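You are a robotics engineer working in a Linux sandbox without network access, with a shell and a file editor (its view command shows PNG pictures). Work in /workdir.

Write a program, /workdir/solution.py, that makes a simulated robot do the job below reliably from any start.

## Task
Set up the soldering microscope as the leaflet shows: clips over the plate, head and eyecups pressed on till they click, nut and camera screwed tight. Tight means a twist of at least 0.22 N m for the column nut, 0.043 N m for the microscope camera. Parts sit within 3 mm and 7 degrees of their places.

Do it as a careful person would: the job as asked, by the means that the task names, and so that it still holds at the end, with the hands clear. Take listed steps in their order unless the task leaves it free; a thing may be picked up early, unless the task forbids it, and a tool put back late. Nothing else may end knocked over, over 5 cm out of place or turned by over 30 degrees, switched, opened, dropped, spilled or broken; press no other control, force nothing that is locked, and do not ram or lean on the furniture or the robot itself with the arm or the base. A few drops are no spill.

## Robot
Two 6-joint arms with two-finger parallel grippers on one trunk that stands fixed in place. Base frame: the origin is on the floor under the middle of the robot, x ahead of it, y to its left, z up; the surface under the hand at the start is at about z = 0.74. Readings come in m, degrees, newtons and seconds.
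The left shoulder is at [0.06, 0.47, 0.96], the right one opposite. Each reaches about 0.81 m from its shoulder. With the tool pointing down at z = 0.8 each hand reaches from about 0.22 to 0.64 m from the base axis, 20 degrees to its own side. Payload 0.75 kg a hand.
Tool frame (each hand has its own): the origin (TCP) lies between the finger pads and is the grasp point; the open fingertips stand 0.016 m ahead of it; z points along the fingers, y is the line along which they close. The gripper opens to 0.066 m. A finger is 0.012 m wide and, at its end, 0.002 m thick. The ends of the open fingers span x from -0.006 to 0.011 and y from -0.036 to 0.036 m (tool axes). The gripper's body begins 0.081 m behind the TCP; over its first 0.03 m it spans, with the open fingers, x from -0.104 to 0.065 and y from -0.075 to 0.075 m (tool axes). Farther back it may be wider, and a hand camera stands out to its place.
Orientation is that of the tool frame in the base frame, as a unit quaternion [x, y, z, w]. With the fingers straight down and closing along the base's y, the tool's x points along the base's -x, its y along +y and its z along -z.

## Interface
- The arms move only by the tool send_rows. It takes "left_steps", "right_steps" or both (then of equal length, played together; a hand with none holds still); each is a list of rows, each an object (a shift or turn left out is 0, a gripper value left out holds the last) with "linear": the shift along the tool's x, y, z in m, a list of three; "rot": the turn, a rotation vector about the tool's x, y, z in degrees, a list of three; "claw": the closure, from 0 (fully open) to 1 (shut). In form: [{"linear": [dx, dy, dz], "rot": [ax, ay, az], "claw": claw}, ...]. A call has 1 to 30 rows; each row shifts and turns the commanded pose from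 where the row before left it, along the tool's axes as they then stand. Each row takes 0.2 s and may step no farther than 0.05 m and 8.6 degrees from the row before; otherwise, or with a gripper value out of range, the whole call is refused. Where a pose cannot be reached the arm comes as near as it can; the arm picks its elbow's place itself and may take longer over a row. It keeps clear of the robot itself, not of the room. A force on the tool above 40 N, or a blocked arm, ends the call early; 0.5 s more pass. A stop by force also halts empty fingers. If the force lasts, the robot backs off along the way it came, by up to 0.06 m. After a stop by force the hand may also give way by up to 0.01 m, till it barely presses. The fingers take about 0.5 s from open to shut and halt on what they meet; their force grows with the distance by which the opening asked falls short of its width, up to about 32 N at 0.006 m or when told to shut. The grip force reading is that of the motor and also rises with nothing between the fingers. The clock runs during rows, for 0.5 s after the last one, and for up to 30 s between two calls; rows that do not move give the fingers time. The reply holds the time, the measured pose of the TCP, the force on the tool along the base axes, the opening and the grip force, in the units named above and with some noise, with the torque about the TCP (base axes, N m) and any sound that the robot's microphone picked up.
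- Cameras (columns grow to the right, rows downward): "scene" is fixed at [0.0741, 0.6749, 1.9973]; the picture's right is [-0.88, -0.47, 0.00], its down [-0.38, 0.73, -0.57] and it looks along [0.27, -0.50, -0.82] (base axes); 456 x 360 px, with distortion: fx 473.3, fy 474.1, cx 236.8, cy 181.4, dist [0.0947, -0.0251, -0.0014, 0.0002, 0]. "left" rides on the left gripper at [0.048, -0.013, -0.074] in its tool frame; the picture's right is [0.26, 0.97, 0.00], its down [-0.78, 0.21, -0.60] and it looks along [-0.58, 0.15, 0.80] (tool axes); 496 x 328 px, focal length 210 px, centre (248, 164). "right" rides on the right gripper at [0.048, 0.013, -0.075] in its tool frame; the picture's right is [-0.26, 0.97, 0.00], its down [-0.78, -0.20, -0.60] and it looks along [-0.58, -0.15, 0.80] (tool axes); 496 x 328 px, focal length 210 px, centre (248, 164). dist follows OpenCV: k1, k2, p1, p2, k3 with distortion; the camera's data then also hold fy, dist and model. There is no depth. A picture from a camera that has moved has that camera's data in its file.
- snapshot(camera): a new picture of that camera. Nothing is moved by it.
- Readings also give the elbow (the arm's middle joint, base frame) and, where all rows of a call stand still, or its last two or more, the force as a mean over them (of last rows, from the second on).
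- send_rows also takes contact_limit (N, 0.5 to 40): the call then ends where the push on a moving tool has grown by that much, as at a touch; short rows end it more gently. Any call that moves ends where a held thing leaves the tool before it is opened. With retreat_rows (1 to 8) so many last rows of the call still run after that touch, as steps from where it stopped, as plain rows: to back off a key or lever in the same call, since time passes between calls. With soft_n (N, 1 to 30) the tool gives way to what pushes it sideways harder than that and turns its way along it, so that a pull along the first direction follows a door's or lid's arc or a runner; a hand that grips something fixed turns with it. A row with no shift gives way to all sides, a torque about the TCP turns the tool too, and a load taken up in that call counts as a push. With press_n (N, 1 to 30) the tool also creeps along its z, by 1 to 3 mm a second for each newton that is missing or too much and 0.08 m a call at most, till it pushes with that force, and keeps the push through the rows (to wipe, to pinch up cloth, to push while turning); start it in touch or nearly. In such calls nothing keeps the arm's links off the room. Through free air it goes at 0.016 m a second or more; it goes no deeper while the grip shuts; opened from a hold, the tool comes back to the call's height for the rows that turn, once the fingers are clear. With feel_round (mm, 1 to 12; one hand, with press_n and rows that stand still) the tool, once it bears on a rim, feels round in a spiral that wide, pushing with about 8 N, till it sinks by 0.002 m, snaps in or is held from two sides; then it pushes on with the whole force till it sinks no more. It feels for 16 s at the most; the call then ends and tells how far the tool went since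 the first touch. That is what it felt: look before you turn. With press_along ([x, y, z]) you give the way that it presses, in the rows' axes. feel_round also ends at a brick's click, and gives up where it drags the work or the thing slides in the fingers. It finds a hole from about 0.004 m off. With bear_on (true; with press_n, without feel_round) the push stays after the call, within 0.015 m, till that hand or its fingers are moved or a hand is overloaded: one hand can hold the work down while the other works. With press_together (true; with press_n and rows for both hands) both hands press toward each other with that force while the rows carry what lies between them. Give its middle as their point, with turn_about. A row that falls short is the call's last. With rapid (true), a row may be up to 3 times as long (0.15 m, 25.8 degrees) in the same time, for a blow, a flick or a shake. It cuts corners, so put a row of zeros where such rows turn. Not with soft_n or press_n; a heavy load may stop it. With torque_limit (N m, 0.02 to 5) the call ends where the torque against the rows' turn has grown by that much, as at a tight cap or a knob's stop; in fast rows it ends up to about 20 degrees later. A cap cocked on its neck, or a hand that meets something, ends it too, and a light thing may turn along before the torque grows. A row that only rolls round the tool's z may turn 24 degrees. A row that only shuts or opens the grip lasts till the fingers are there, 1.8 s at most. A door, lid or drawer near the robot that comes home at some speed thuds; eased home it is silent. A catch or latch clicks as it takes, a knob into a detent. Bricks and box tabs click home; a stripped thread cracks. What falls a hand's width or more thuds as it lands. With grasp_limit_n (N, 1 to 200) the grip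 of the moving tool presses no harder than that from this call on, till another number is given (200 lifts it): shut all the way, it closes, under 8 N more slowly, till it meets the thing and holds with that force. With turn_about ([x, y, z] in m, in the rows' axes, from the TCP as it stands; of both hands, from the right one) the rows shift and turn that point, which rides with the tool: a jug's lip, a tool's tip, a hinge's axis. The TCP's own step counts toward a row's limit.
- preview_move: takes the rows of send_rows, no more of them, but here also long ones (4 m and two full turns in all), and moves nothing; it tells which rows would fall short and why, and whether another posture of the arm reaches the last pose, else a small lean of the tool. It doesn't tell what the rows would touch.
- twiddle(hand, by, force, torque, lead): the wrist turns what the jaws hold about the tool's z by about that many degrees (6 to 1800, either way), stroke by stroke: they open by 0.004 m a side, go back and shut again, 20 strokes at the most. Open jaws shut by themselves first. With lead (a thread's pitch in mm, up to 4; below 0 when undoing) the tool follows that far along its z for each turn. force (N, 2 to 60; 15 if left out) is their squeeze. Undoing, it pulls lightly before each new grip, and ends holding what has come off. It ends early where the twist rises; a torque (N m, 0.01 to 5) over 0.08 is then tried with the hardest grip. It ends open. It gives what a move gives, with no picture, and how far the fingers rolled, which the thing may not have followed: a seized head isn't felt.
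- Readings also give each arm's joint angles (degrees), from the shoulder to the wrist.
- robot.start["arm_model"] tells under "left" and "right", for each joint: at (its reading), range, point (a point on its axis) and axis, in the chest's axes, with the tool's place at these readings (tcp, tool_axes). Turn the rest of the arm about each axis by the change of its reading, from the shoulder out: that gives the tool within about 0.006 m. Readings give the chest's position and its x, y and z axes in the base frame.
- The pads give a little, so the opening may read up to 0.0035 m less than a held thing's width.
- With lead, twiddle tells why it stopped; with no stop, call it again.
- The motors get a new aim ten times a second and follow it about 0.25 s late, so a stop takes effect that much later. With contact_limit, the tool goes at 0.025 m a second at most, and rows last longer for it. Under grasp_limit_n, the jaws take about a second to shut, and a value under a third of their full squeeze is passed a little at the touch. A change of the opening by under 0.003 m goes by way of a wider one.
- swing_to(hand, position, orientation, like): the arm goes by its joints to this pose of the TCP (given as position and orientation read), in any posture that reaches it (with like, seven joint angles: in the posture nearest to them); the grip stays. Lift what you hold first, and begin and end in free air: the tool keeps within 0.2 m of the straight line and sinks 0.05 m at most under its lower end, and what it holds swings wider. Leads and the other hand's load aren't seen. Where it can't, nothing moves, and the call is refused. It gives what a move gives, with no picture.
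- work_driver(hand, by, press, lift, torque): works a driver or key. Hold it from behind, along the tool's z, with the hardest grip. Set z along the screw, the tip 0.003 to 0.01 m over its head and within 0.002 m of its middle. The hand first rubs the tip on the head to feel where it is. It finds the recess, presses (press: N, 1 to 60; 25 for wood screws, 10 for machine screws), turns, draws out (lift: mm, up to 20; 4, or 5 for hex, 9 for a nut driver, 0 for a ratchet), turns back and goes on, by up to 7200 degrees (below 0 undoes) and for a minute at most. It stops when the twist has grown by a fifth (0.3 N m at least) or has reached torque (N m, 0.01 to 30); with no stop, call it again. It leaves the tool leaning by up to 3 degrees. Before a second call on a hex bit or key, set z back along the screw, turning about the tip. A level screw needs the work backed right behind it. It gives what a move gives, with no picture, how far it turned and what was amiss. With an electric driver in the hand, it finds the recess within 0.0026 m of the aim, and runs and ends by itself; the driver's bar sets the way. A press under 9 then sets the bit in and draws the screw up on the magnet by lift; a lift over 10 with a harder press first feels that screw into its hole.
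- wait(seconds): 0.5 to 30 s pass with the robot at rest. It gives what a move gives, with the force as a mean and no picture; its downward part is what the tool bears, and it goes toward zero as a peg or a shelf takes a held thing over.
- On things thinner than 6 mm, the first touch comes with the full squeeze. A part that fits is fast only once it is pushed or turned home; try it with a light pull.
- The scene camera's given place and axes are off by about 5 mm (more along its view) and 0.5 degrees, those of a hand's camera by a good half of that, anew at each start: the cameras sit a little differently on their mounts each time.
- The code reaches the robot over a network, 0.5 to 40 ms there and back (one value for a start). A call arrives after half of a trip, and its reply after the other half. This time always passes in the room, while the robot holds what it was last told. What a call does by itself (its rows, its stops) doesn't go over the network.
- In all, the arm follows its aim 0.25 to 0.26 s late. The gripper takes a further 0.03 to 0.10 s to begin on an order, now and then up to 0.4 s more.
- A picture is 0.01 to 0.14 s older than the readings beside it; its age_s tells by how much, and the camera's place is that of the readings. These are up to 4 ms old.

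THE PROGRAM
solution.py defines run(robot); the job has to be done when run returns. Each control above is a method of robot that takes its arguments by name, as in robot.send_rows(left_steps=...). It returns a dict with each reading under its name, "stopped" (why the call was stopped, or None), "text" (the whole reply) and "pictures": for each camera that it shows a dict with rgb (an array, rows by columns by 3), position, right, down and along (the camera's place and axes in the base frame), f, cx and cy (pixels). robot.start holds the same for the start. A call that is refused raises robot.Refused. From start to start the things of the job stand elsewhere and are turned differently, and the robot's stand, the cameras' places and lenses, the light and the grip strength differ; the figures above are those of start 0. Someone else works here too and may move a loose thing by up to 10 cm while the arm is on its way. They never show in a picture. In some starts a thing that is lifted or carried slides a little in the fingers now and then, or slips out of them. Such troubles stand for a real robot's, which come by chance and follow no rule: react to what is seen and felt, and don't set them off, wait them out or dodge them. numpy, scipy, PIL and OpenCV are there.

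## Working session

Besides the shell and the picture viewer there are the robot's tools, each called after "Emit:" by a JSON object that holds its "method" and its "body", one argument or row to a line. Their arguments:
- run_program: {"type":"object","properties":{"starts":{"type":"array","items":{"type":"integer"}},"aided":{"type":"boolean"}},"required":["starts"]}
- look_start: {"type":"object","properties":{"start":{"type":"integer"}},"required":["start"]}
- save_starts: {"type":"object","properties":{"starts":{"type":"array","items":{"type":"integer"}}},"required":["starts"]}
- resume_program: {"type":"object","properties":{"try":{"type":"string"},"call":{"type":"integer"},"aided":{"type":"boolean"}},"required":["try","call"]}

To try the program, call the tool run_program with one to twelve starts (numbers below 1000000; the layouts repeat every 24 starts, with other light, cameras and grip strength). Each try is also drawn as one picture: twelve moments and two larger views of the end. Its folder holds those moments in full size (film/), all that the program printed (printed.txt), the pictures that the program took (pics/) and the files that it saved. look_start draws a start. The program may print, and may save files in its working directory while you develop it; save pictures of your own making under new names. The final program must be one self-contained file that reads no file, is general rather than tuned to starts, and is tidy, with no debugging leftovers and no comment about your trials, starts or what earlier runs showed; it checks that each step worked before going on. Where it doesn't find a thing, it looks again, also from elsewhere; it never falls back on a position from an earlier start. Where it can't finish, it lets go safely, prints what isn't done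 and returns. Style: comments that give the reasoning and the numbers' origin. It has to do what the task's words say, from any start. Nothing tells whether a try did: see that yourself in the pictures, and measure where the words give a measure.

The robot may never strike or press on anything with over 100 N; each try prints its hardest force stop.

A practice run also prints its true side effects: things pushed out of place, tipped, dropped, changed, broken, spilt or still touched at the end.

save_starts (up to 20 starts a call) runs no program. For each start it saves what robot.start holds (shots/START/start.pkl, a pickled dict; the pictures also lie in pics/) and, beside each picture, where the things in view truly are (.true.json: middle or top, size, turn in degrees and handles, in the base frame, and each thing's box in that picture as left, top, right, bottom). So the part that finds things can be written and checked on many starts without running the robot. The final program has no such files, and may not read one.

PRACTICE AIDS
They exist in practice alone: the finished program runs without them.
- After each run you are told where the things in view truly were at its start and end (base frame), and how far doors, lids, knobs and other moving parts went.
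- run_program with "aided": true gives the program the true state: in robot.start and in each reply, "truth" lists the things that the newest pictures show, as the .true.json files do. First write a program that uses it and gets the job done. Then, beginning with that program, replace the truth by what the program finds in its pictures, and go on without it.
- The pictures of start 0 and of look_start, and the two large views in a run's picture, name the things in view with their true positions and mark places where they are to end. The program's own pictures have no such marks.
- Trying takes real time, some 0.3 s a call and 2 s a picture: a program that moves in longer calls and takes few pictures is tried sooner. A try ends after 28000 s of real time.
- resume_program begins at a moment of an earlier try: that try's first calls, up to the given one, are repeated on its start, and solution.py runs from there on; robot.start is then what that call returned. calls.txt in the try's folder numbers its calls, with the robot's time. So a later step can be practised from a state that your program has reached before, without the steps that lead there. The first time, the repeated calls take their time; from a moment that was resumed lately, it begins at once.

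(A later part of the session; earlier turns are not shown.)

```bash
cd /workdir; ls; wc -l src/*; cat x3.py; cat dbg.py; cat go.sh build.sh res.sh
```

```text
__pycache__
an.py
ba0.py
ba1.py
ba2.py
ba_state0.pkl
ba_state1.pkl
ba_state2.pkl
ba_state3.pkl
build.sh
cams.pkl
chk_kin.py
crop.py
crops.py
dbg.py
dbg_common.py
dims.json
e.py
e1.py
e2.py
e3.py
e4.py
e5.py
e6.py
ed.py
geo.py
go.sh
lg.sh
lib.py
lib0.py
lib1.py
loadsv.py
off.py
old
pics
plot.py
rect.py
res.sh
rs.py
runs
shapes_t.py
shots
solution.py
src
start0
sv
t1.py
t10.py
t11.py
t12.py
t13.py
t14.py
t15.py
t16.py
t17.py
t18.py
t19.py
t2.py
t20.py
t21.py
t22.py
t23.py
t24.py
t25.py
t26.py
t27.py
t28.py
t29.py
t29b.py
t3.py
t30.py
t31.py
t32.py
t33.py
t34.py
t35.py
t36.py
t37.py
t38.py
t39.py
t4.py
t40.py
t41.py
t42.py
t43.py
t44.py
t45.py
t46.py
t47.py
t48.py
t49.py
t5.py
t50.py
t51.py
t52.py
t53.py
t54.py
t6.py
t7.py
t8.py
t9.py
tr.py
v
view.py
views.py
vo.py
x1.py
x2.py
x3.py
x4.py
x5.py
   110 src/a_geom.py
    89 src/b_kin.py
   166 src/c_mesh.py
    90 src/d_shapes.py
   131 src/da_kit.py
   282 src/e_vision.py
    71 src/f_scene.py
   394 src/g_arm.py
   192 src/h_survey.py
   278 src/i_find.py
   208 src/j_plan.py
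   362 src/k_skills.py
   121 src/l_screw.py
   189 src/m_job.py
  2683 total
def run(robot):
    job=begin(robot,RESUME)
    try:
        if not RESUME:
            job.survey(); say('survey',[round(float(getattr(p,'score',0)),2) for p in job.kit],len(job.scene.parts)); checkpoint(job,'survey')
        for k in STEPS:
            p=job.kit[k]
            try: job.complete(p)
            except Trouble as e:
                say('GIVEN UP',p.name,e)
                if k not in(1,2,12,13): break
                job.leave()
            flush_images(); checkpoint(job,p.name)
        job.leave()
    except Exception: say(traceback.format_exc()[-400:])
    flush_images(); report(job); say('END',[p.name for p in job.kit if not p.done],f"real {time.time()-DBG['t0']:.0f}s cpu {time.process_time():.0f}s")

# ================= practice harness =================
import pickle,sys,os,traceback
np.set_printoptions(precision=1,suppress=True,linewidth=200)
CAP=3700
class Tap:
    def __init__(s,robot,n=0): s.r=robot; s.n=n; s.start=robot.start; s.Refused=robot.Refused; s.truth={}
    def __getattr__(s,k):
        f=getattr(s.r,k)
        def g(**a):
            if time.time()-DBG['t0']>CAP: raise RuntimeError('time cap')
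            s.n+=1; o=f(**a); s.last=o
            if o.get('truth'): s.truth=o['truth']
            extra={k:v for k,v in o.items() if not k.startswith(('left_','right_','chest')) and k not in('t','text','pictures','truth','stopped','taken') and 'allow' not in k}
            extra={k:v for k,v in extra.items() if not k.startswith('stop')}
            if extra or o.get('stopped'): log('REPLY',k,o.get('stopped'),extra)
            return o
        return g
DBG=dict(t0=time.time(),ims=[],log=None)
def log(*a):
    r=DBG['robot']; print(f'[{r.n}]',*a,file=DBG['log'],flush=True)
def say(*a):
    log(*a); print(f"[{DBG['robot'].n}]",*a)
Job.kit=property(lambda s:s.scene.kit)
def state(job):
    sc=job.scene; K=job.kit
    return dict(n=job.robot.n,start=DBG['start'],trunk=sc.trunk.T,board=sc.board.T,stand=sc.stand.T,leaflet=None if sc.leaflet is None else sc.leaflet.T,
      parts=[dict(T=p.T,mounted=p.mounted,done=p.done,inscene=p in sc.parts) for p in K],
      arms=[dict(values=a.cal.values,spread=a.cal.spread,samples=[(v.q,v.T,v.covariance) for v in a.cal.samples],slack=(a.slack.state,a.slack.spread),command=a.command,
        held=None if a.held is None else K.index(a.held),hold=a.hold,grasp=a.grasp and a.grasp.__dict__,local=a.local,strength=a.strength) for a in sc.arms])
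def checkpoint(job,name):
    pickle.dump(state(job),open(f'ck_{job.robot.n}.pkl','wb')); log('CHECKPOINT',name,f"real {time.time()-DBG['t0']:.0f}s cpu {time.process_time():.0f}s")
def restore(robot,S):
    now=robot.start; robot.start=S['start']; job=Job(robot); sc=job.scene; sc.set_board(S['board']); sc.leaflet=None if S['leaflet'] is None else Thing(LEAFLET,S['leaflet'],'leaflet')
    sc.stand.T=S.get('stand',S['board']); sc.trunk.T=S.get('trunk',moved(sc.trunk.T,np.mean([a['values'][:3] for a in S['arms']],0)))
    for p,e in zip(job.kit,S['parts']):
        p.T=e['T']
        p.done=e.get('done',e['mounted'] and not(p.tight and p.offset()[1]>2*MM))
        if e['mounted']: p.settle(p.offset()[1] if p.tight and p.offset()[1]>2*MM else 0)
        if e['inscene']: sc.parts.append(p)
    class V: pass
    for a,e in zip(sc.arms,S['arms']):
        a.cal.set(e['values']); a.cal.spread=e['spread']
        for q,T,c in e['samples']: v=V(); v.q,v.T,v.covariance=q,T,c; a.cal.samples.append(v)
        a.slack.state,a.slack.spread=e['slack']; a.command,a.hold,a.local=[e[k] for k in('command','hold','local')]
        a.held=None if e['held'] is None else job.kit[e['held']]
        if now is not None: a.read(now)
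    return job
def start_no(): return int(os.path.basename(os.getcwd()).split('start')[1].split('_')[0])
def vs_truth(p):
    job=DBG['job']; T=[x for x in (job.robot.truth or []) if x['name']==p.name]
    if not T: return ''
    c=apply(inv(job.scene.board.T),p.middle)+stand_of(start_no())+[0,.001,0]; e=min(T,key=lambda x:np.linalg.norm(x['centre']-c))
    return f"truth-me {(e['centre']-c)/MM} tilt {e['tilt']}/{angle_between(p.T[:3,2],EZ):.0f}"
def flush_images():
    if DBG['ims']: cv2.imwrite(f"im_{DBG['robot'].n}.jpg",cv2.resize(tile(DBG['ims'],3),None,fx=.7,fy=.7,interpolation=cv2.INTER_AREA)); DBG['ims']=[]
_observe=observe
def observe(arm,loose,earlier=(),slid=1.0,reaches=(5,3,2)):
    b={t:t.T.copy() for t in loose}; h=None if arm.held is None else arm.hold.copy()
    v,f=_observe(arm,loose,earlier,slid,reaches); q=arm.cal.tool(arm.q)
    s=f'look local {mmdeg(difference(arm.local@q,q))} stand {mmdeg(difference(arm.scene.stand.T,arm.scene.board.T))[[0,1,5]]} {f[arm.scene.stand][0]:.2f}'
    for t in loose: s+=f' | {t.name} {f[t][0]:.2f}/{f[t][1]} d{mmdeg(difference(t.T,b[t]))} {vs_truth(t)}'
    if h is not None: P=pose(None,arm.grasp.pinch); s+=f' | held {f[arm.held][0]:.2f}/{f[arm.held][1]} d{mmdeg(difference(arm.hold@P,h@P))} {vs_truth(arm.held)}'
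    log(s); sc=arm.scene; K=DBG['job'].kit
    pickle.dump(dict(n=DBG['robot'].n,rgb=v.rgb,f=v.f,centre=v.centre,T=v.T,info=v.info,prior=v.prior,mount=arm.cal.mount,opening=arm.opening,board=sc.board.T,stand=sc.stand.T,parts=[(p.T,p in sc.parts,p.mounted) for p in K],
        held=None if arm.held is None else K.index(arm.held),hold=arm.hold,loose=[K.index(t) for t in loose if t in K],truth=DBG['robot'].truth),open('obs.pkl','ab'))
    im=draw(v,[t for t in sc.things if t is not arm.held],list(loose)+v.near[1:]+sc.marks,2)[:520,130:860].copy(); cv2.putText(im,str(DBG['robot'].n),(5,25),0,.8,(0,255,255),2); DBG['ims'].append(im)
    if len(DBG['ims'])>=9: flush_images()
    return v,f
_line=Arm.line
def line(self,T,step=15*MM,free=True):
    a=self.tool(); _line(self,T,step,free); log(f'  line {np.linalg.norm(T[:3,3]-a[:3,3])/MM:.0f} miss',mmdeg(difference(self.tool(),T)),'F',np.array(self.reply[self.side+'_wrist_force']))
Arm.line=line
_learn=Slack.learn
def learn(self,w,load,way,lag):
    arm=[a for a in DBG['job'].scene.arms if a.slack is self][0]
    if arm.held is not None:
        r=(lag-self.lag(w,load,way)+self.state[:,2])*np.abs(way); g=load/arm.held.mass/STIFFNESS*np.abs(way); W=g/self.SCATTER**2
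        if W@g>0: log(f'   mass {arm.held.name} {arm.held.mass+W@r/(W@g):.2f} +- {(W@g)**-.5:.2f}')
    _learn(self,w,load,way,lag)
Slack.learn=learn
_grip=Arm.grip
def grip(self,opening,**k):
    a=self.tool(); _grip(self,opening,**k); log(f'  grip {opening/MM:.1f} -> {self.opening/MM:.1f}',self.reply[self.side+'_finger_force'],mmdeg(difference(self.tool(),a)))
Arm.grip=grip
def _wrapP(name):
    f=getattr(Placing,name)
    def g(self,*a,**k):
        h=self.height; r=f(self,*a,**k)
        log(f' {name}{tuple(round(x,4) for x in a)} h {h/MM:.1f} -> {self.height/MM:.1f} off',mmdeg(difference(self.part.T,self.goal))[[0,1,3,4,5]],'F',np.array(self.arm.reply[self.arm.side+'_wrist_force'])); return r
    setattr(Placing,name,g)
for _n in('touch','enter','lower','stir','click','press'): _wrapP(_n)
_play=Arm.play
def play(self,path,push=np.zeros((1,6)),free=True):
    a=self.tool(); _play(self,path,push,free)
    if sys._getframe(1).f_code.co_name in('press','edge'): log('   ',sys._getframe(1).f_code.co_name,'step',mmdeg(difference(self.tool(),a)),'F',np.array(self.reply[self.side+'_wrist_force']))
Arm.play=play
_repoint=repoint
def repoint(part,votes,lead):
    T=part.T; _repoint(part,votes,lead); log(f' POINT {part.name} best {wrap(2*votes.argmax(),360):.0f} {votes.max():.2f} at0 {votes[0]:.2f} turned by {heading((inv(T)@part.T)[:,0]):.0f} now {part.offset()[3]:.1f}',[x['yaw'] for x in DBG['robot'].truth or [] if x['name']==part.name])
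_settle=Part.settle
def settle(self,height=0.):
    o=self.offset()
    if not self.mounted and 'job' in DBG: log('settle',self.name,np.array([o[0]/MM,o[1]/MM,o[2],o[3]]))
    _settle(self,height)
Part.settle=settle
_next=next_move
def next_move(scene,part,rng,shunned):
    t=time.time(); m=_next(scene,part,rng,shunned); log('PLAN',m.part.name,m.arm.side,f'cost {m.cost:.1f} lean {m.grasp.lean} rank {m.grasp.rank} final {m.final} {time.time()-t:.0f}s'); return m
_drive=Screwing.drive
def drive(self,d,push):
    r=_drive(self,d,push); DBG.setdefault('dr',[]).append(f"{d}:{100*r:.0f}({self.arm.opening/MM:.1f})"); return r
Screwing.drive=drive
def _wrapS(name):
    f=getattr(Screwing,name)
    def g(self):
        a=self.angle; DBG['dr']=[]
        try: f(self)
        finally:
            T=[x['yaw'] for x in DBG['robot'].truth or [] if x['name'] in(self.part.name,self.part.parent.name)]
            log(f'STROKE {self.arm.side} lean {self.grasp.lean} {a:.0f}->{self.angle:.0f} h {self.part.offset()[1]/MM:.1f} proofs {self.proofs}',*DBG['dr'],T)
    setattr(Screwing,name,g)
_wrapS('wrench'); _wrapS('clutch')
_print=print
def print(*a,**k):
    if 'file' not in k and DBG['log'] and not str(a[0]).startswith('['): log('PRINT',*a); a=(f"[{DBG['robot'].n}]",)+a
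    _print(*a,**k)
def begin(robot,resume=None):
    DBG['log']=open('log.txt','w'); S=None if resume is None else pickle.load(open(resume,'rb'))
    DBG['robot']=r=Tap(robot,S['n'] if S else 0); DBG['start']=S['start'] if S else robot.start
    DBG['job']=job=restore(r,S) if S else Job(r); return job
def report(job):
    for p in job.kit:
        if p.mounted: log('  ',p.name,'off seat',mmdeg(difference(p.T,p.seat))[:3],f'tilt {angle_between(p.T[:3,2],p.seat[:3,2]):.1f}')
#!/bin/bash
# go.sh driver.py 'RESUME expr' 'STEPS expr'
./build.sh dbg_common.py dbg.py $1 && printf "\nRESUME=$2\nSTEPS=$3\n" >> solution.py
#!/bin/bash
# build.sh [extra files]: solution = src + extras
cat src/*.py > solution.py
for f in "$@"; do echo >> solution.py; cat $f >> solution.py; done
python -m py_compile solution.py && wc -l solution.py
#!/bin/bash
# res.sh driver try call steps
./go.sh $1 "'/workdir/runs/$2/ck_$3.pkl'" "$4"
```

```bash
cd /workdir; cat src/j_plan.py
```

```text
# ---------------------------------------------------------------- choosing arm and grasp

PLAY = 9 * MM                                   # the least by which the fingers open beyond a part


class Site:
    """A pose at which a part is taken up or put down, and what each grasp costs there.
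    The part comes and goes along `way`: for 25 mm, or if it has an `entry`, until it is 22 mm clear of that."""

    def __init__(self, scene, part, T, way=EZ, entry=3 * MM, variants=None, exact=False):
        self.scene, self.part, self.T, self.way, self.entry, self.exact = scene, part, T, way, entry, exact
        self.variants = part.spins if variants is None else variants
        self.known = {}

    def costs(self, arm, wanted):
        """For the wanted grasps (a mask): the least cost of each, and the variant of the pose that has it."""
        grasps = self.part.grasps
        cost, choice = self.known.setdefault(arm, (np.full(len(grasps), np.nan), np.zeros(len(grasps), int)))
        spans, wanted = np.array([grasp.span for grasp in grasps]), wanted & [g.rank < MAKESHIFT or not self.exact for g in grasps]
        for span in set(spans[wanted & np.isnan(cost)]):
            new = np.flatnonzero(wanted & np.isnan(cost) & (spans == span))
            tools = self.T @ self.variants @ np.array([grasps[k].T for k in new])[:, None]
            table = self.rate(arm, tools.reshape(-1, 4, 4), span).reshape(len(new), -1)
            cost[new], choice[new] = table.min(1), table.argmin(1)
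        return np.where(wanted, cost, np.inf), choice

    def rate(self, arm, tools, span):
        """Little room in the joints, little clearance, a hand that lies flat and a laden shoulder all cost.
        A gap no wider than the hand's aim is good (2.5 mm) is the last resort."""
        along = [pose(None, self.way * (self.entry + 22 * MM) * u) @ tools for u in (0.35, 1)]
        q = arm.angles(np.array([tools, tools @ at(z=-20), tools @ at(z=-45), *along]))
        room = arm.room(q).min(0)
        cost, alive = np.full(len(tools), np.inf), np.flatnonzero((room > 3) & (tools[:, 2, 2] < 0.1))
        gap = np.full(len(tools), np.inf)
        for k, allowance in enumerate(np.array([0, 3, 6, 0, 4]) * MM):
            gap[alive] = np.minimum(gap[alive], arm.gaps(q[k, alive], min(span + PLAY, arm.WIDEST), skip=[self.part],
                                                         tips=2 * MM) - allowance)
            alive = alive[gap[alive] > 0]
        q = q[0, alive]
        cost[alive] = (np.maximum(22 - room[alive], 0) ** 2 / 60 + np.maximum(9 - gap[alive] / MM, 0) ** 2 / 10
                       + 1.5 * (1 + tools[alive, 2, 2]) + 0.1 * q[:, 3] ** 2 + 0.05 * q[:, 5] ** 2
                       + 2 * np.maximum(0.4 - arm.spare(q, self.part), 0) + 80 * (gap[alive] < 2.5 * MM))
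        return cost


def lying_at(scene, part):
    """Where a loose part is now, with all the ways in which that pose can be read."""
    variants = part.spins
    if part.round:                              # one of its spins has the fingers close exactly level
        variants = turn(EZ, heading(part.T[2, :2])) @ variants
    if part.flip is not None:
        variants = np.concatenate([variants, variants @ part.flip])
    return Site(scene, part, part.T, variants=variants)


def seat_of(scene, part, T=None):
    """A part's own seat, or another of that kind."""
    T = part.seat if T is None else T
    return Site(scene, part, T, T[:3, 2], part.entry, exact=True)


def ease(site):
    """The cost of the best grasp at a site."""
    return Move(site, site, site.scene.arms).cost


class Move:
    """The cheapest way for one arm to carry a part from one site to another."""

    def __init__(self, source, target, arms, shunned=()):
        self.part, self.target, self.cost, self.final = source.part, target, np.inf, False
        part = source.part
        own = np.array([grasp.cost for grasp in part.grasps])
        for arm in arms:
            first, second = (target, source) if target.exact or target.known and not source.known else (source, target)
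            total = own + first.costs(arm, own < np.inf)[0]
            total += second.costs(arm, total < self.cost)[0]
            for other, grasp in shunned:        # what went wrong before is tried again only for want of better
                total += [(g.rank == grasp.rank) * (0.7 + 2.5 * (other is arm and np.abs(g.T - grasp.T).max() < 0.1)) for g in part.grasps]
            k = total.argmin()
            if total[k] < self.cost:
                self.cost, self.arm, self.grasp = total[k], arm, part.grasps[k]
                self.taken, self.given = (site.variants[site.known[arm][1][k]] for site in (source, target))


def free_spots(scene, part, reach):
    """Flat places on the board and the table with nothing within `reach`."""
    spots = apply(scene.board.T, grid(np.arange(*WORK_X, .012), np.arange(*WORK_Y, .012), [0]))
    rim = turns(EZ, range(0, 360, 45))[:, :3, 0] * (min(reach, 30 * MM) + 4 * MM)
    ground = np.array([scene.ground(spots + offset) for offset in rim])
    spots[:, 2] = ground[0]
    on_bench = apply(inv(scene.board.T), spots)[:, 0] > WORK_X[0] + reach + 15 * MM
    spots = spots[on_bench & (np.ptp(ground, axis=0) == 0) & (np.abs(apply(inv(scene.board.T), spots)[:, 1]) < 0.5)]
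    column = spots[:, None] + np.outer([6, 30, 60], EZ) * MM
    gaps = scene.clearance(column, 0, [scene.table, scene.board, part], horizon=reach + 30 * MM) - reach
    return spots[gaps > 8 * MM], gaps[gaps > 8 * MM]


def rests(scene, part, rng):
    """Places where a part can be set down to be grasped anew, in the ways that it stands or lies still."""
    lies = [] if part.shape is CLIP else [np.eye(4)]
    if abs(part.T[2, 2]) < 0.6:
        lies.append(pose(levelled(part, scene)[:3, :3]))
    elif part.T[2, 2] < 0 and part.flip is None:
        lies.append(turn(EY, 90))
    sites = []
    for lie in lies:
        spots, gaps = free_spots(scene, part, np.linalg.norm(apply(lie, part.skin - part.shape.middle)[:, :2], axis=1).max())
        # Where both arms reach, and in each arm's easy reach; roomy places first.
        far = np.array([np.linalg.norm(spots - arm.chain.shoulder, axis=1) for arm in scene.arms])
        merits, chosen = [far.max(0)] * 4 + [np.abs(one - 0.53) + 0.1 * far.max(0) for one in far] * 2, []
        for merit in merits:
            merit = merit - 3 * gaps + sum(np.linalg.norm(spots - spots[k], axis=1) < 0.05 for k in chosen)
            chosen += [merit.argmin()] if len(spots) else []
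        count = 1 if part.round and lie[2, 2] > 0.9 else 2 if len(part.spins) == 4 and lie[2, 2] > 0.9 else 5
        for k in chosen:
            for T in turns(EZ, rng.uniform(0, 360) + np.arange(count) * (45 if count == 2 else 72)) @ lie:
                T[:3, 3] = spots[k] - T[:3, :3] @ part.shape.middle
                T[2, 3] += spots[k, 2] - apply(T, part.shape.vertices)[:, 2].min()
                sites.append(Site(scene, part, T))
    return sites


def making_room(scene, part, rng):
    """If neighbours hem a part in: the move that takes the worst of them away."""
    everything = scene.parts

    def ease_without(others):
        scene.parts = [other for other in everything if other not in others]
        cost = ease(lying_at(scene, part))
        scene.parts = everything
        return cost

    def gap(other):
        return other.shape.distance(apply(inv(other.T) @ part.T, part.skin)).min()

    near = sorted((other for other in everything if other is not part and not other.mounted and gap(other) < 0.07), key=gap)
    if near and ease_without([]) > ease_without(near) + 12:
        for other in sorted(near, key=lambda other: ease_without([other])):
            here = lying_at(scene, other)
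            moves = [Move(here, rest, scene.arms) for rest in rests(scene, other, rng)
                     if np.linalg.norm(rest.T[:3, 3] - part.middle) > 0.13]
            if moves and min(move.cost for move in moves) < 25:
                return min(moves, key=lambda move: move.cost)
    return None


def fetching(scene, part, rng, shunned):
    """If the microscope, built up to this part's turn, would bar the way to it: the move that takes it to a better place now."""
    def ease_later(site):
        earlier = scene.kit[:scene.kit.index(part)]
        lying = [other.T for other in earlier]
        for other in earlier:
            other.T = other.seat
        cost = ease(Site(scene, part, site.T, variants=site.variants))
        for other, T in zip(earlier, lying):
            other.T = T
        return cost

    here = lying_at(scene, part)
    best, least = None, ease_later(here) - 4
    if least > 12 and least > ease(here):
        for rest in rests(scene, part, rng):
            move = Move(here, rest, scene.arms, shunned)
            if move.cost < least and move.cost + ease_later(rest) < least:
                best, least = move, move.cost + ease_later(rest)
    return best


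def choose_among_twins(scene, part):
    """Of two equal parts, the one that is much easier to bring to this seat takes it."""
    for twin in scene.parts:
        if twin.shape is part.shape and twin is not part and not twin.mounted:
            own, other = (sum(Move(lying_at(scene, one), seat_of(scene, one, seat), scene.arms).cost
                              for one, seat in zip(pair, (part.seat, twin.seat))) for pair in ((part, twin), (twin, part)))
            if other < own - 1:
                part.T, twin.T = twin.T, part.T


def next_move(scene, part, rng, shunned):
    """Straight to the seat if that is easy; else to the rest from which the whole way is cheapest."""
    choose_among_twins(scene, part)
    here, seat = lying_at(scene, part), seat_of(scene, part)
    best = Move(here, seat, scene.arms, shunned)
    least, best.final = best.cost, True
    if least < 9:
        return best
    room = making_room(scene, part, rng)
    if room is not None:
        return room
    # A clip swivels in its hole, so it may go in askew and be set right from above.
    holes = [seat_of(scene, part, T) for T in part.seat @ turns(EZ, [-90, -60, -30, 30, 60, 90]) if part.shape is CLIP]
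    for rest in holes + rests(scene, part, rng):
        there = Move(here, rest, scene.arms, shunned)
        if there.cost + 4 < least:
            # A rest with no way on still counts if it stands the part up or brings it nearer.
            gain = 5 * (rest.T[2, 2] - part.T[2, 2]) + 10 * np.linalg.norm(part.T[:2, 3] - seat.T[:2, 3]) \
                - 10 * np.linalg.norm(rest.T[:2, 3] - seat.T[:2, 3])
            onward = [Move(rest, seat, scene.arms).cost, 60 - 5 * gain]
            if min(onward) > 20 and there.cost + 12 < least:
                onward += [Move(rest, hole, scene.arms).cost + 6 for hole in holes]
            if there.cost + 4 + min(onward) < least:
                best, least = there, there.cost + 4 + min(onward)
    if least == np.inf:
        raise Trouble(f"no hand can take the {part.name} where it lies")
    return best
```

```bash
cd /workdir; cat src/m_job.py; cat t52.py t53.py off.py
```

```text
# ---------------------------------------------------------------- the job

class Job:
    def __init__(self, robot):
        self.robot, self.rng, self.troubled = robot, np.random.default_rng(0), False
        self.scene = scene = Scene(np.round(robot.start["chest position"], 2))
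        scene.arms = [Arm(robot, side, scene) for side in ("left", "right")]

    def survey(self):
        """Finds stand and parts; a part that is missed now is sought when its turn comes."""
        for last in (False, False, True):
            try:
                return find_parts(self.scene.kit, first_survey(self.robot, self.scene, self.rng), self.scene, self.rng, 4)
            except Trouble as trouble:
                if last:
                    raise
                print(f"Looking again: {trouble}.")

    def found_in_seat(self, part):
        """A part that was lost at its seat may have stayed in it, or on its rim."""
        scene, last, results = self.scene, part.T, []
        turned = turn(EZ, heading((inv(part.seat) @ last)[:, 0]))
        tried = [last] + [part.seat @ shift(z=height) @ turned for height in (0, part.short or 6 * MM, min(part.entry, 25 * MM))]
        scene.parts.append(part)
        views = tour(scene, plan_survey(scene.arms, scene, apply(tried[1], part.skin[::16]), [], 3, (0.16, 0.24), self.rng))
        for part.T in tried:
            doubt = information(part.T, 2, (5, 5, 10), part.T[:3, :3] @ part.shape.middle)
            results.append((fit(views, scene.things, {part: doubt}, (), (7, 4, 2, 2))[part][0], part.T))
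        share, part.T = max(results, key=lambda result: result[0])
        if share < 0.45:
            scene.parts.remove(part)
            part.T = last
        return part in scene.parts

    def seek(self, part):
        """Looks for a part round the place where it was last seen, then over the whole bench."""
        scene, spots = self.scene, bench_spots(self.scene)
        near = spots[np.linalg.norm((spots - part.middle)[:, :2], axis=1) < 0.14]
        for arm in scene.arms:
            if arm.opening < arm.WIDEST - 3 * MM:
                arm.grip(arm.WIDEST)
        aside, up, _, _ = part.offset()
        if aside < 25 * MM and -10 * MM < up < part.entry + 40 * MM and self.found_in_seat(part):
            return
        for places, count, rounds in ((near, 5, 2), (spots, 16, 4)):
            if len(places):
                views = tour(scene, plan_survey(scene.arms, scene, places, [], count, (0.2, 0.32), self.rng))
                if find_parts([part], views, scene, self.rng, rounds):
                    return
        raise Trouble(f"the {part.name} is nowhere to be seen")

    def put(self, arm, site, final):
        """Takes the held part to its seat or to a rest, lets go and checks where it stays."""
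        part, placing = arm.held, Placing(arm, site, final)
        placing.approach()
        if final and part.clicks:
            placing.click()
        else:
            if site.exact:
                placing.enter()
            placing.lower()
        withdraw(arm)
        if not final:
            locate(arm, part)
        elif is_seated(arm, part, self.rng):
            part.done = not part.tight
        else:
            raise Trouble(f"the {part.name} is not in its place")

    def set_down(self, arm):
        """Frees a hand: its part goes back to where it lay, or to the nearest rest that this hold allows."""
        part = arm.held
        sites = [Site(self.scene, part, arm.source, entry=14 * MM, exact=True)] + rests(self.scene, part, self.rng)
        costs = [site.rate(arm, site.T @ site.variants @ inv(arm.hold), arm.grasp.span).min()
                 + 10 * np.linalg.norm(site.T[:3, 3] - part.middle) for site in sites]
        self.put(arm, sites[np.argmin(costs + self.rng.random(len(sites)))], False)

    def step(self, part, plan, shunned):
        """Does the next thing that a part needs, whatever state it is in. Returns whether the plan asks for no more."""
        scene = self.scene
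        arm = next((arm for arm in scene.arms if arm.held is not None), None)
        if part.clicked:
            scene.parts = [other for other in scene.parts if other is not part] + [part]
            part.settle()
            part.done = True
        elif arm is not None:
            # After a mishap the same hold gets one more try; then the part is set down and looked at afresh.
            held, arm.retried = arm.held, arm.retried + 1
            if held is part and arm.retried == 1 and arm.bound_for_seat:
                self.put(arm, seat_of(scene, part), True)
            else:
                self.set_down(arm)
                forget(scene, held)
        elif part.mounted:
            screw_home(scene, part)
        elif part not in scene.parts:
            self.seek(part)
        else:
            move = plan(scene, part, self.rng, shunned)
            if move is None:
                return True
            shunned.append((move.arm, move.grasp))
            move.part.T, move.arm.bound_for_seat = move.part.T @ move.taken, move.final
            take(scene.use(move.arm), move.part, move.grasp)
            self.put(move.arm, move.target, move.final)
            shunned.clear()
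        return part.done

    def recover(self):
        """Brings both hands into free air, and finds out whether they still hold what they did."""
        scene = self.scene
        for arm in sorted(scene.arms, key=lambda arm: arm.opening < 35 * MM):
            if arm.held is not None and not arm.held.clicked:
                arm.call(self.robot.wait, seconds=1)
                try:
                    check_hold(arm, {}, 2)
                    lift_clear(arm)
                except Lost:
                    arm.grip(arm.WIDEST / 2)
            elif arm.engaged is not None:
                withdraw(arm)

    def look_again(self, part):
        """After repeated mishaps nothing is taken for granted: the stand may have slid, and a loose part is sought anew."""
        scene, stand = self.scene, self.scene.stand
        if any(arm.held is not None for arm in scene.arms):
            return
        views = tour(scene, plan_survey(scene.arms, scene, apply(stand.T, grid((-.09, .09), (-.07, .07), [.02])), [], 4,
                                        (0.26, 0.33), self.rng))
        for view in views:
            view.arm.expect(view)
        marks, results, before = scene.marks + [other for other in scene.parts if other.mounted], [], stand.T
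        for reaches in ((5, 3, 2), (28, 16, 8, 4, 2)):
            stand.T = before
            found = fit(views, scene.things, {stand: information(before, (15, 15, 0.01), (0.01, 0.01, 8))}, marks, reaches)
            results.append((found[stand][0], stand.T))
        stand.T = max(results, key=lambda result: result[0])[1]
        if part in scene.parts and not part.mounted:
            forget(scene, part)

    def pursue(self, part, plan, steps):
        """Works on a part for so many steps at most. Each mishap is followed by a fresh start from what is seen."""
        shunned, mishaps = [], 0
        for _ in range(steps):
            try:
                if self.troubled:
                    self.recover()
                    if mishaps and mishaps % 3 == 0:
                        self.look_again(part)
                self.troubled = False
                if self.step(part, plan, shunned):
                    return
            except Trouble as trouble:
                self.troubled, mishaps = True, mishaps + 1
                print(f"Trying again: {trouble}.")

    def assemble(self):
        for part in self.scene.parts[:]:
            self.pursue(part, fetching, 6)
        for part in self.scene.kit:
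            self.pursue(part, next_move, 24)
            if not part.done:
                raise Trouble(f"the {part.name} cannot be brought to its place")

    def leave(self):
        """Lets go of everything where it can stay, and takes the hands clear."""
        for _ in range(4):
            try:
                self.recover()
                for arm in self.scene.arms:
                    if arm.held is not None:
                        self.set_down(arm)
                return self.scene.use(None)
            except Trouble as trouble:
                print(f"While leaving: {trouble}.")


def run(robot):
    job = Job(robot)
    try:
        job.survey()
        job.assemble()
    except Trouble as trouble:
        print(f"Giving up: {trouble}.")
    job.leave()
    left = [part.name for part in job.scene.kit if not part.done]
    print("Not done: " + ", ".join(left) + "." if left else "The microscope is set up.")
# dry-run the planner from the survey checkpoints
from off import *
CK={}
for d in sorted(glob.glob('runs/04[4-9]_*')+glob.glob('runs/05*_start*')):
    L=sorted(glob.glob(d+'/ck_*.pkl'),key=lambda f:int(f.split('_')[-1][:-4]))
    if not L: continue
    S=pickle.load(open(L[0],'rb'))
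    if S['n']<150 and all(p['inscene'] and not p['mounted'] for p in S['parts']): CK[int(d.split('start')[1].split('_')[0])%24]=L[0]
def dry(job,first=0,last=16):
    sc=job.scene; out=[]
    for p in job.kit[first:last]:
        if p.mounted: continue
        t=time.time(); o=[]; job.choose_among_twins(p)
        for k in range(6):
            try: m=next_move(sc,p,job.rng,[])
            except Trouble as e: o.append('NONE'); break
            o.append(f"{m.arm.side[0]}{m.cost:.0f}/{m.grasp.lean}"+('' if m.part is p else '('+m.part.name+')')); m.part.T=m.target.T@m.given
            if m.final: break
        p.T=p.seat; p.settle()
        if p.tight:
            b=max((Screwing(a,p) for a in sc.arms),key=lambda s:s.merit)
            if b.merit<45: o.append(f'screw {b.merit:.0f}'); o.append('')
        if len(o)>1 or o[0]=='NONE' or m.cost>12: out.append(f"{p.name.split()[-1]}: "+'>'.join(o))
    return out
if __name__=='__main__':
    for s in map(int,sys.argv[1:]):
        if s not in CK: print(s,'no checkpoint'); continue
        t=time.time(); print(s,'; '.join(dry(load_ck(CK[s]))),f'[{time.time()-t:.0f}s]',flush=True)
# why is there no grasp?
from t52 import *
s,k=int(sys.argv[1]),int(sys.argv[2]); job=load_ck(CK[s]); sc=job.scene
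for p in job.kit[:k]:
    job.choose_among_twins(p); p.T=p.seat; p.settle()
p=job.kit[k]; job.choose_among_twins(p)
print(p.name,'board frame',apply(inv(sc.board.T),p.middle)/MM,'axis',p.T[:3,2],'x',p.T[:3,0],'leaflet',(inv(sc.board.T)@sc.leaflet.T)[:3,3]/MM)
here=lying_at(sc,p)
for arm in sc.arms:
    tools=(here.T@here.variants@np.array([g.T for g in p.grasps])[:,None]); idx=np.repeat(np.arange(len(p.grasps)),tools.shape[1]); tools=tools.reshape(-1,4,4)
    along=[pose(None,EZ*here.run*u)@tools for u in (.35,1)]
    q=arm.angles(np.array([tools,tools@at(z=-20),tools@at(z=-45),*along])); room=arm.room(q).min(0); ok=np.flatnonzero((room>3)&(tools[:,2,2]<.1))
    print(arm.side,'dist',np.linalg.norm(p.middle-arm.chain.shoulder).round(3),'reachable',len(ok),'of',len(tools),'best room',room.max().round(1))
    if not len(ok): continue
    op=min(p.width+PLAY,.066); G=np.min([arm.gaps(q[j,ok],op,skip=[p],tips=2*MM)-a*MM for j,a in enumerate([0,3,6,0,4])],0)
    for i in np.argsort(-G)[:4]:
        g=p.grasps[idx[ok[i]]]; allt=sc.things[1:]+sc.beside
        who={}
        for t in allt:
            if t is p: continue
            d=min(arm.gaps(q[j,ok[i]][None],op,skip=[x for x in allt+[sc.table] if x is not t],tips=2*MM)[0] for j in range(5))
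            if d<8*MM: who[t.name]=round(d/MM,1)
        print('   lean',g.lean,'rank',g.rank,'dir',tools[ok[i],:3,2],'room',room[ok[i]].round(0),'gap',(G[i]/MM).round(1),'spare',arm.spare(q[0,ok[i]],p).round(1),who)
from lib import *
import pickle,glob
_d=open('/workdir/dbg.py').read(); exec(_d[_d.index('def restore'):_d.index('def start_no')])
Job.kit=property(lambda s:s.scene.kit)
def load_ck(f):
    S=pickle.load(open(f,'rb'))
    class R: start=None
    return restore(R,S)
def obs(run):
    f=open(glob.glob(f'/workdir/runs/{run}_*')[0]+'/obs.pkl','rb'); O=[]
    while True:
        try: O.append(pickle.load(f))
        except EOFError: return O
```

```bash
cd /workdir; cat src/da_kit.py src/f_scene.py
```

```text
# ---------------------------------------------------------------- the leaflet's steps

def about(height, axis, degrees):
    return at(z=height) @ turn(axis, degrees) @ at(z=-height)


ANY_SIDE, SQUARE = range(0, 360, 15), (0, 90, 180, 270)
PAD_MIDDLE, FINGERTIP = 3, 16.2                 # the pads' middle along the tool's x and their end along its z, mm
MAKESHIFT = 10                                  # the rank of a grasp that is too unsure for seating a part
LEANS = np.r_[-165:-60:15, -60:61:10, 75:181:15, -45, 45]


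class Part(Thing):
    """A loose part and how it is mounted. Lengths are given in mm.

    key:     the colour by which it is looked for
    mass:    in kg, from the arm's sag under it
    seat:    the thing that takes it, and its pose there
    entry:   how far above that pose it first meets its seat
    width:   what the fingers close on
    grips:   points (x, z) to pinch it at, each with the fingertips' reach past that point and, where the part
             is thinner there, its width; the best first
    sides:   the directions in which the fingers can lean
    makeshifts: grasps that only serve to carry it to a rest, each as a grip with its width, side and roll
    spins:   turns about its axis that change nothing; `flip`: a turn over that changes nothing
    twins:   poses that a picture may confuse with the true one
    short:   how far above its place it stops until it is pressed or screwed home
    tight:   the twist in N m that it is to be screwed to; with none, one that stops short has to click
    """

    def __init__(self, name, shape, key, mass, seat, entry, width, grips, sides=(0,), makeshifts=(), spins=(0,), flip=None,
                 twins=(), short=0.0, tight=None):
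        super().__init__(shape, np.eye(4), name)
        self.key, (self.parent, self.on_parent), self.entry, self.width = key, seat, entry * MM, width * MM
        self.mass, self.spins, self.flip, self.twins = mass, turns(EZ, spins), flip, np.array(twins)
        self.short, self.tight, self.clicks, self.round = short * MM, tight, bool(short and not tight), len(spins) > 4
        self.skin, self.clicked, self.done = shape.surface(80)[0], False, False
        self.grasps = self.admitted([Grasp(self, rank, lean, *(*grip, width)[:4], side)
                                     for rank, grip in enumerate(grips) for side in sides for lean in LEANS]
                                    + [Grasp(self, MAKESHIFT, lean, *grip) for grip in makeshifts for lean in LEANS])

    @property
    def seat(self):
        return self.parent.T @ self.on_parent

    @property
    def mounted(self):
        return self.base is not None

    def offset(self):
        """How far it is from its seat: aside and up in m, tilted and turned in degrees."""
        D = inv(self.seat) @ self.T
        if self.flip is not None and D[2, 2] < 0:
            D = D @ self.flip
        turned = 0 if self.round else wrap(heading(D[:, 0]), 360 / len(self.spins))
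        return np.hypot(*D[:2, 3]), D[2, 3], angle_between(D[:3, 2], EZ), turned

    def settle(self, height=0.0):
        """A seat fixes place and tilt better than a picture does; only the turn about the axis is kept as seen."""
        turned = 0 if self.shape is ZOOM else heading((inv(self.seat) @ self.T)[:, 0])      # a key holds the zoom body
        self.T = self.seat @ shift(z=height) @ turn(EZ, turned)
        self.fasten(self.parent)

    def admitted(self, grasps):
        """Those grasps in which the fingers, shut or open, meet the part with their pads alone."""
        skin = self.shape.surface(500)[0]
        x, y, z = np.moveaxis(carry(np.linalg.inv([grasp.T for grasp in grasps]), skin) / MM, -1, 0)
        left, right, inner, outer = (np.interp(z, FINGER_SECTIONS[:, 0], column) for column in FINGER_SECTIONS.T[1:])
        beyond = np.abs(y) - np.array([[grasp.width] for grasp in grasps]) / MM / 2
        swept = (z < FINGERTIP + 1) & (x > left - 0.5) & (x < right + 0.5) & (beyond > inner + 0.6) & (beyond < outer + 8)
        return [grasp for grasp, bad in zip(grasps, swept.any(1) | (z < -70).any(1)) if not bad]


class Grasp:
    """The tool's pose in a part's axes. The fingers close across the part's axis, unless rolled, and lean from it.
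    They open beyond `span`, and read between `least` and `width` once shut, since the pads give up to 3.5 mm."""

    def __init__(self, part, rank, lean, x, z, reach, width, side, roll=0):
        self.rank, self.lean, self.side, self.pinch, self.width = rank, lean, side, np.array([x, 0, z]) * MM, width * MM
        self.least, self.span = max(min(self.width, part.width) - 5 * MM, MM), max(self.width, part.width)
        self.T = at(x, 0, z) @ turn(EX, roll) @ turn(EZ, side) @ turn(EY, 180 - lean) @ at(-PAD_MIDDLE, 0, reach - FINGERTIP)
        self.cost = 0.7 * rank + min(abs(lean) / 25, 2 + abs(lean) / 90)


def askew(z, reach, width):
    """Grasps on a square part toward its corners, whose radius is 3 mm."""
    return [(0, z, reach, (width - 6) * np.sqrt(2) * np.cos((side - 45) * DEG) + 6, side) for side in range(15, 90, 15)]


def kit(stand):
    """The parts in the leaflet's order."""
    def column(height):
        return stand, at(65, 0, height)

    def clip(y):
        leaf = turn(EZ, heading((-25, -y)))     # from its hole toward the plate's middle
        return Part("stage clip", CLIP, STEEL, 0.01, (stand, at(-15, y, 10.4) @ leaf), 9.4, 13, [(0, 27, 2.5), (0, 5.5, 3, 4.8)],
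                    ANY_SIDE, [(x, 16, 3, 32, 0, roll) for x in (0, -2) for roll in (90, -90)], twins=[about(19.8, EX, 180)])

    def eyepiece(mouth):
        return Part("eyepiece", EYEPIECE, BLACK, 0.06, (head, mouth @ at(z=-21)), 21, 29.8, [(0, 33, 6), (0, 35, 4)],
                    spins=ANY_SIDE, twins=[about(32, EX, 180)])

    def cup(under):
        return Part("eyecup", CUP, GREEN, 0.01, (under, at(z=42.9)), 7.1, 35.4, [(0, 9, 4), (0, 10.5, 3)],
                    spins=ANY_SIDE, twins=[about(7.8, EX, 180)], short=2.5)

    plate = Part("stage plate", PLATE, BLUE, 0.03, (stand, at(-40, 0, 19.8)), 2.4, 60, [(0, 7, 2.5), (0, 7.5, 1.5)],
                 spins=ANY_SIDE, flip=about(5, EX, 180))
    spacer = Part("long spacer", SPACER, BLACK, 0.05, column(33.8), 136.2, 34, [(0, 62, 8), (0, 50, 8), (0, 37, 8)],
                  makeshifts=askew(62, 8, 34), spins=SQUARE, flip=about(37.5, EX, 180))
    arm = Part("focus arm", ARM, BLACK, 0.2, column(108.8), 61.2, 44.6, [(-10, 40, 8), (-5, 38, 8), (0, 30, 8)], (0, 180),
               [(0, z, 2, 44.6, side) for z in (48, 49.5) for side in (90, 270)])
    collar = Part("red collar", COLLAR, RED, 0.01, column(158.8), 11.2, 34.2, [(0, 7, 3), (0, 8.5, 2)],
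                  makeshifts=askew(7, 3, 34.2), spins=SQUARE, flip=about(6.1, EX, 180))
    nut = Part("column nut", NUT, BLACK, 0.02, column(170.8), 13.7, 37.4, [(0, 10.5, 3.5), (0, 12, 2.5)],
               spins=ANY_SIDE, short=8, tight=0.22)
    light = Part("ring light", LIGHT, YELLOW, 0.04, (arm, at(-105, 0, -6.1)), 19.5, 58.8, [(0, 25, 2.5), (0, 26, 1.5)], spins=ANY_SIDE)
    zoom = Part("zoom body", ZOOM, BLACK, 0.2, (arm, at(-105, 0, -10.8)), 33.7, 57, [(0, 57, 6), (0, 66, 8)], ANY_SIDE)
    head = Part("microscope head", HEAD, BLACK, 0.15, (zoom, at(z=81.6)), 8.4, 29.6, [(11, 50, 8), (11, 53, 5)], ANY_SIDE,
                short=5)
    eyepieces = [eyepiece(mouth) for mouth in EYE_TUBES]
    adapter = Part("camera adapter", ADAPTER, NAVY, 0.05, (head, at(11, 0, 37.4)), 21, 29.8, [(0, 38, 8), (0, 41, 4)],
                   spins=ANY_SIDE, twins=[about(35.7, EX, 180)])
    camera = Part("microscope camera", CAMERA, RED, 0.08, (adapter, at(z=51.4)), 4.9, 39.2, [(0, 27, 8)],
                  makeshifts=askew(29, 8, 39.2), spins=SQUARE, short=2.4, tight=0.043,
                  twins=[about(25.3, *way) for way in ((EX, 90), (EX, -90), (EY, 90), (EY, -90), (EX, 180))])
    return [plate, clip(50), clip(-50), spacer, arm, collar, nut, light, zoom, head,
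            *eyepieces, *map(cup, eyepieces), adapter, camera]


# ---------------------------------------------------------------- what stands where

TABLE_Z, BOARD_THICKNESS = 0.74, 8 * MM


class Trouble(Exception):
    """A step went wrong; the text says how."""


class NoWay(Trouble):
    """An arm cannot get somewhere; nothing has moved."""


class Scene:
    """Everything known on the table, and how near the arms come to it."""

    def __init__(self, chest):
        self.chest, self.trunk = chest, Thing(TRUNK, pose(None, chest), "trunk")
        self.table, self.board, self.holders, self.stand = self.fixed = [
            Thing(shape, np.eye(4), name)
            for shape, name in ((TABLE, "table"), (BOARD, "board"), (HOLDERS, "holders"), (STAND, "stand"))]
        self.marks = self.fixed[1:]
        self.leaflet = Thing(LEAFLET, np.eye(4), "leaflet")
        self.beside = [Thing(shape, np.eye(4)) for shape in BESIDE]
        self.kit, self.parts, self.arms = kit(self.stand), [], []       # `parts` holds those of the kit whose place is known

    def set_board(self, T):
        for thing in self.fixed + self.beside:
            thing.T = T.copy()

    @property
    def things(self):
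        return self.fixed + [self.trunk, self.leaflet] + self.parts

    def use(self, arm):
        """One arm works at a time; the other waits beyond its reach."""
        for other in self.arms:
            if other is not arm:
                other.park()
        return arm

    def ground(self, points):
        """The height of the table, the board or the stand's foot under each point."""
        x, y, _ = np.abs(apply(inv(self.board.T), points)).T
        return TABLE_Z + np.select([(x < 0.11) & (y < 0.08), (x < 0.145) & (y < 0.38)], [28 * MM, BOARD_THICKNESS], 0)

    def clearance(self, points, radii, skip=(), leeway=0.0, horizon=30 * MM):
        """For sets of balls (sets, balls, 3): each set's least distance from all things but those skipped; none counts
        as more than `horizon`. A ball is granted its `leeway`, and three times as much over the ground, but none at the board's edge."""
        flat = points.reshape(-1, 3)
        radii, leeway = (np.broadcast_to(values, points.shape[:2]).ravel() for values in (radii, leeway))
        gap, lowest, raised = np.full(len(flat), horizon), flat[:, 2] - radii - horizon, flat + np.outer(3 * leeway, EZ)
        if self.table not in skip:              # other furniture adjoins the table at the same height
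            gap = np.minimum(gap, raised[:, 2] - radii - TABLE_Z)
        for thing in self.things[1:] + self.beside:
            if thing in skip:
                continue
            low, high = thing.bounds()
            near = np.flatnonzero(lowest < high[2])
            reach = radii[near] + horizon
            for axis in (1, 0):
                within = (flat[near, axis] > low[axis] - reach) & (flat[near, axis] < high[axis] + reach)
                near, reach = near[within], reach[within]
            if len(near):
                balls, granted = (raised[near], 0) if thing is self.board else (flat[near], leeway[near])
                distance = thing.shape.distance(apply(inv(thing.T), balls)) - radii[near] + granted
                # The robot itself keeps its hands some 8 mm from its trunk.
                gap[near] = np.minimum(gap[near], distance - 8 * MM * (thing is self.trunk))
        return gap.reshape(points.shape[:2]).min(1, initial=horizon)
```

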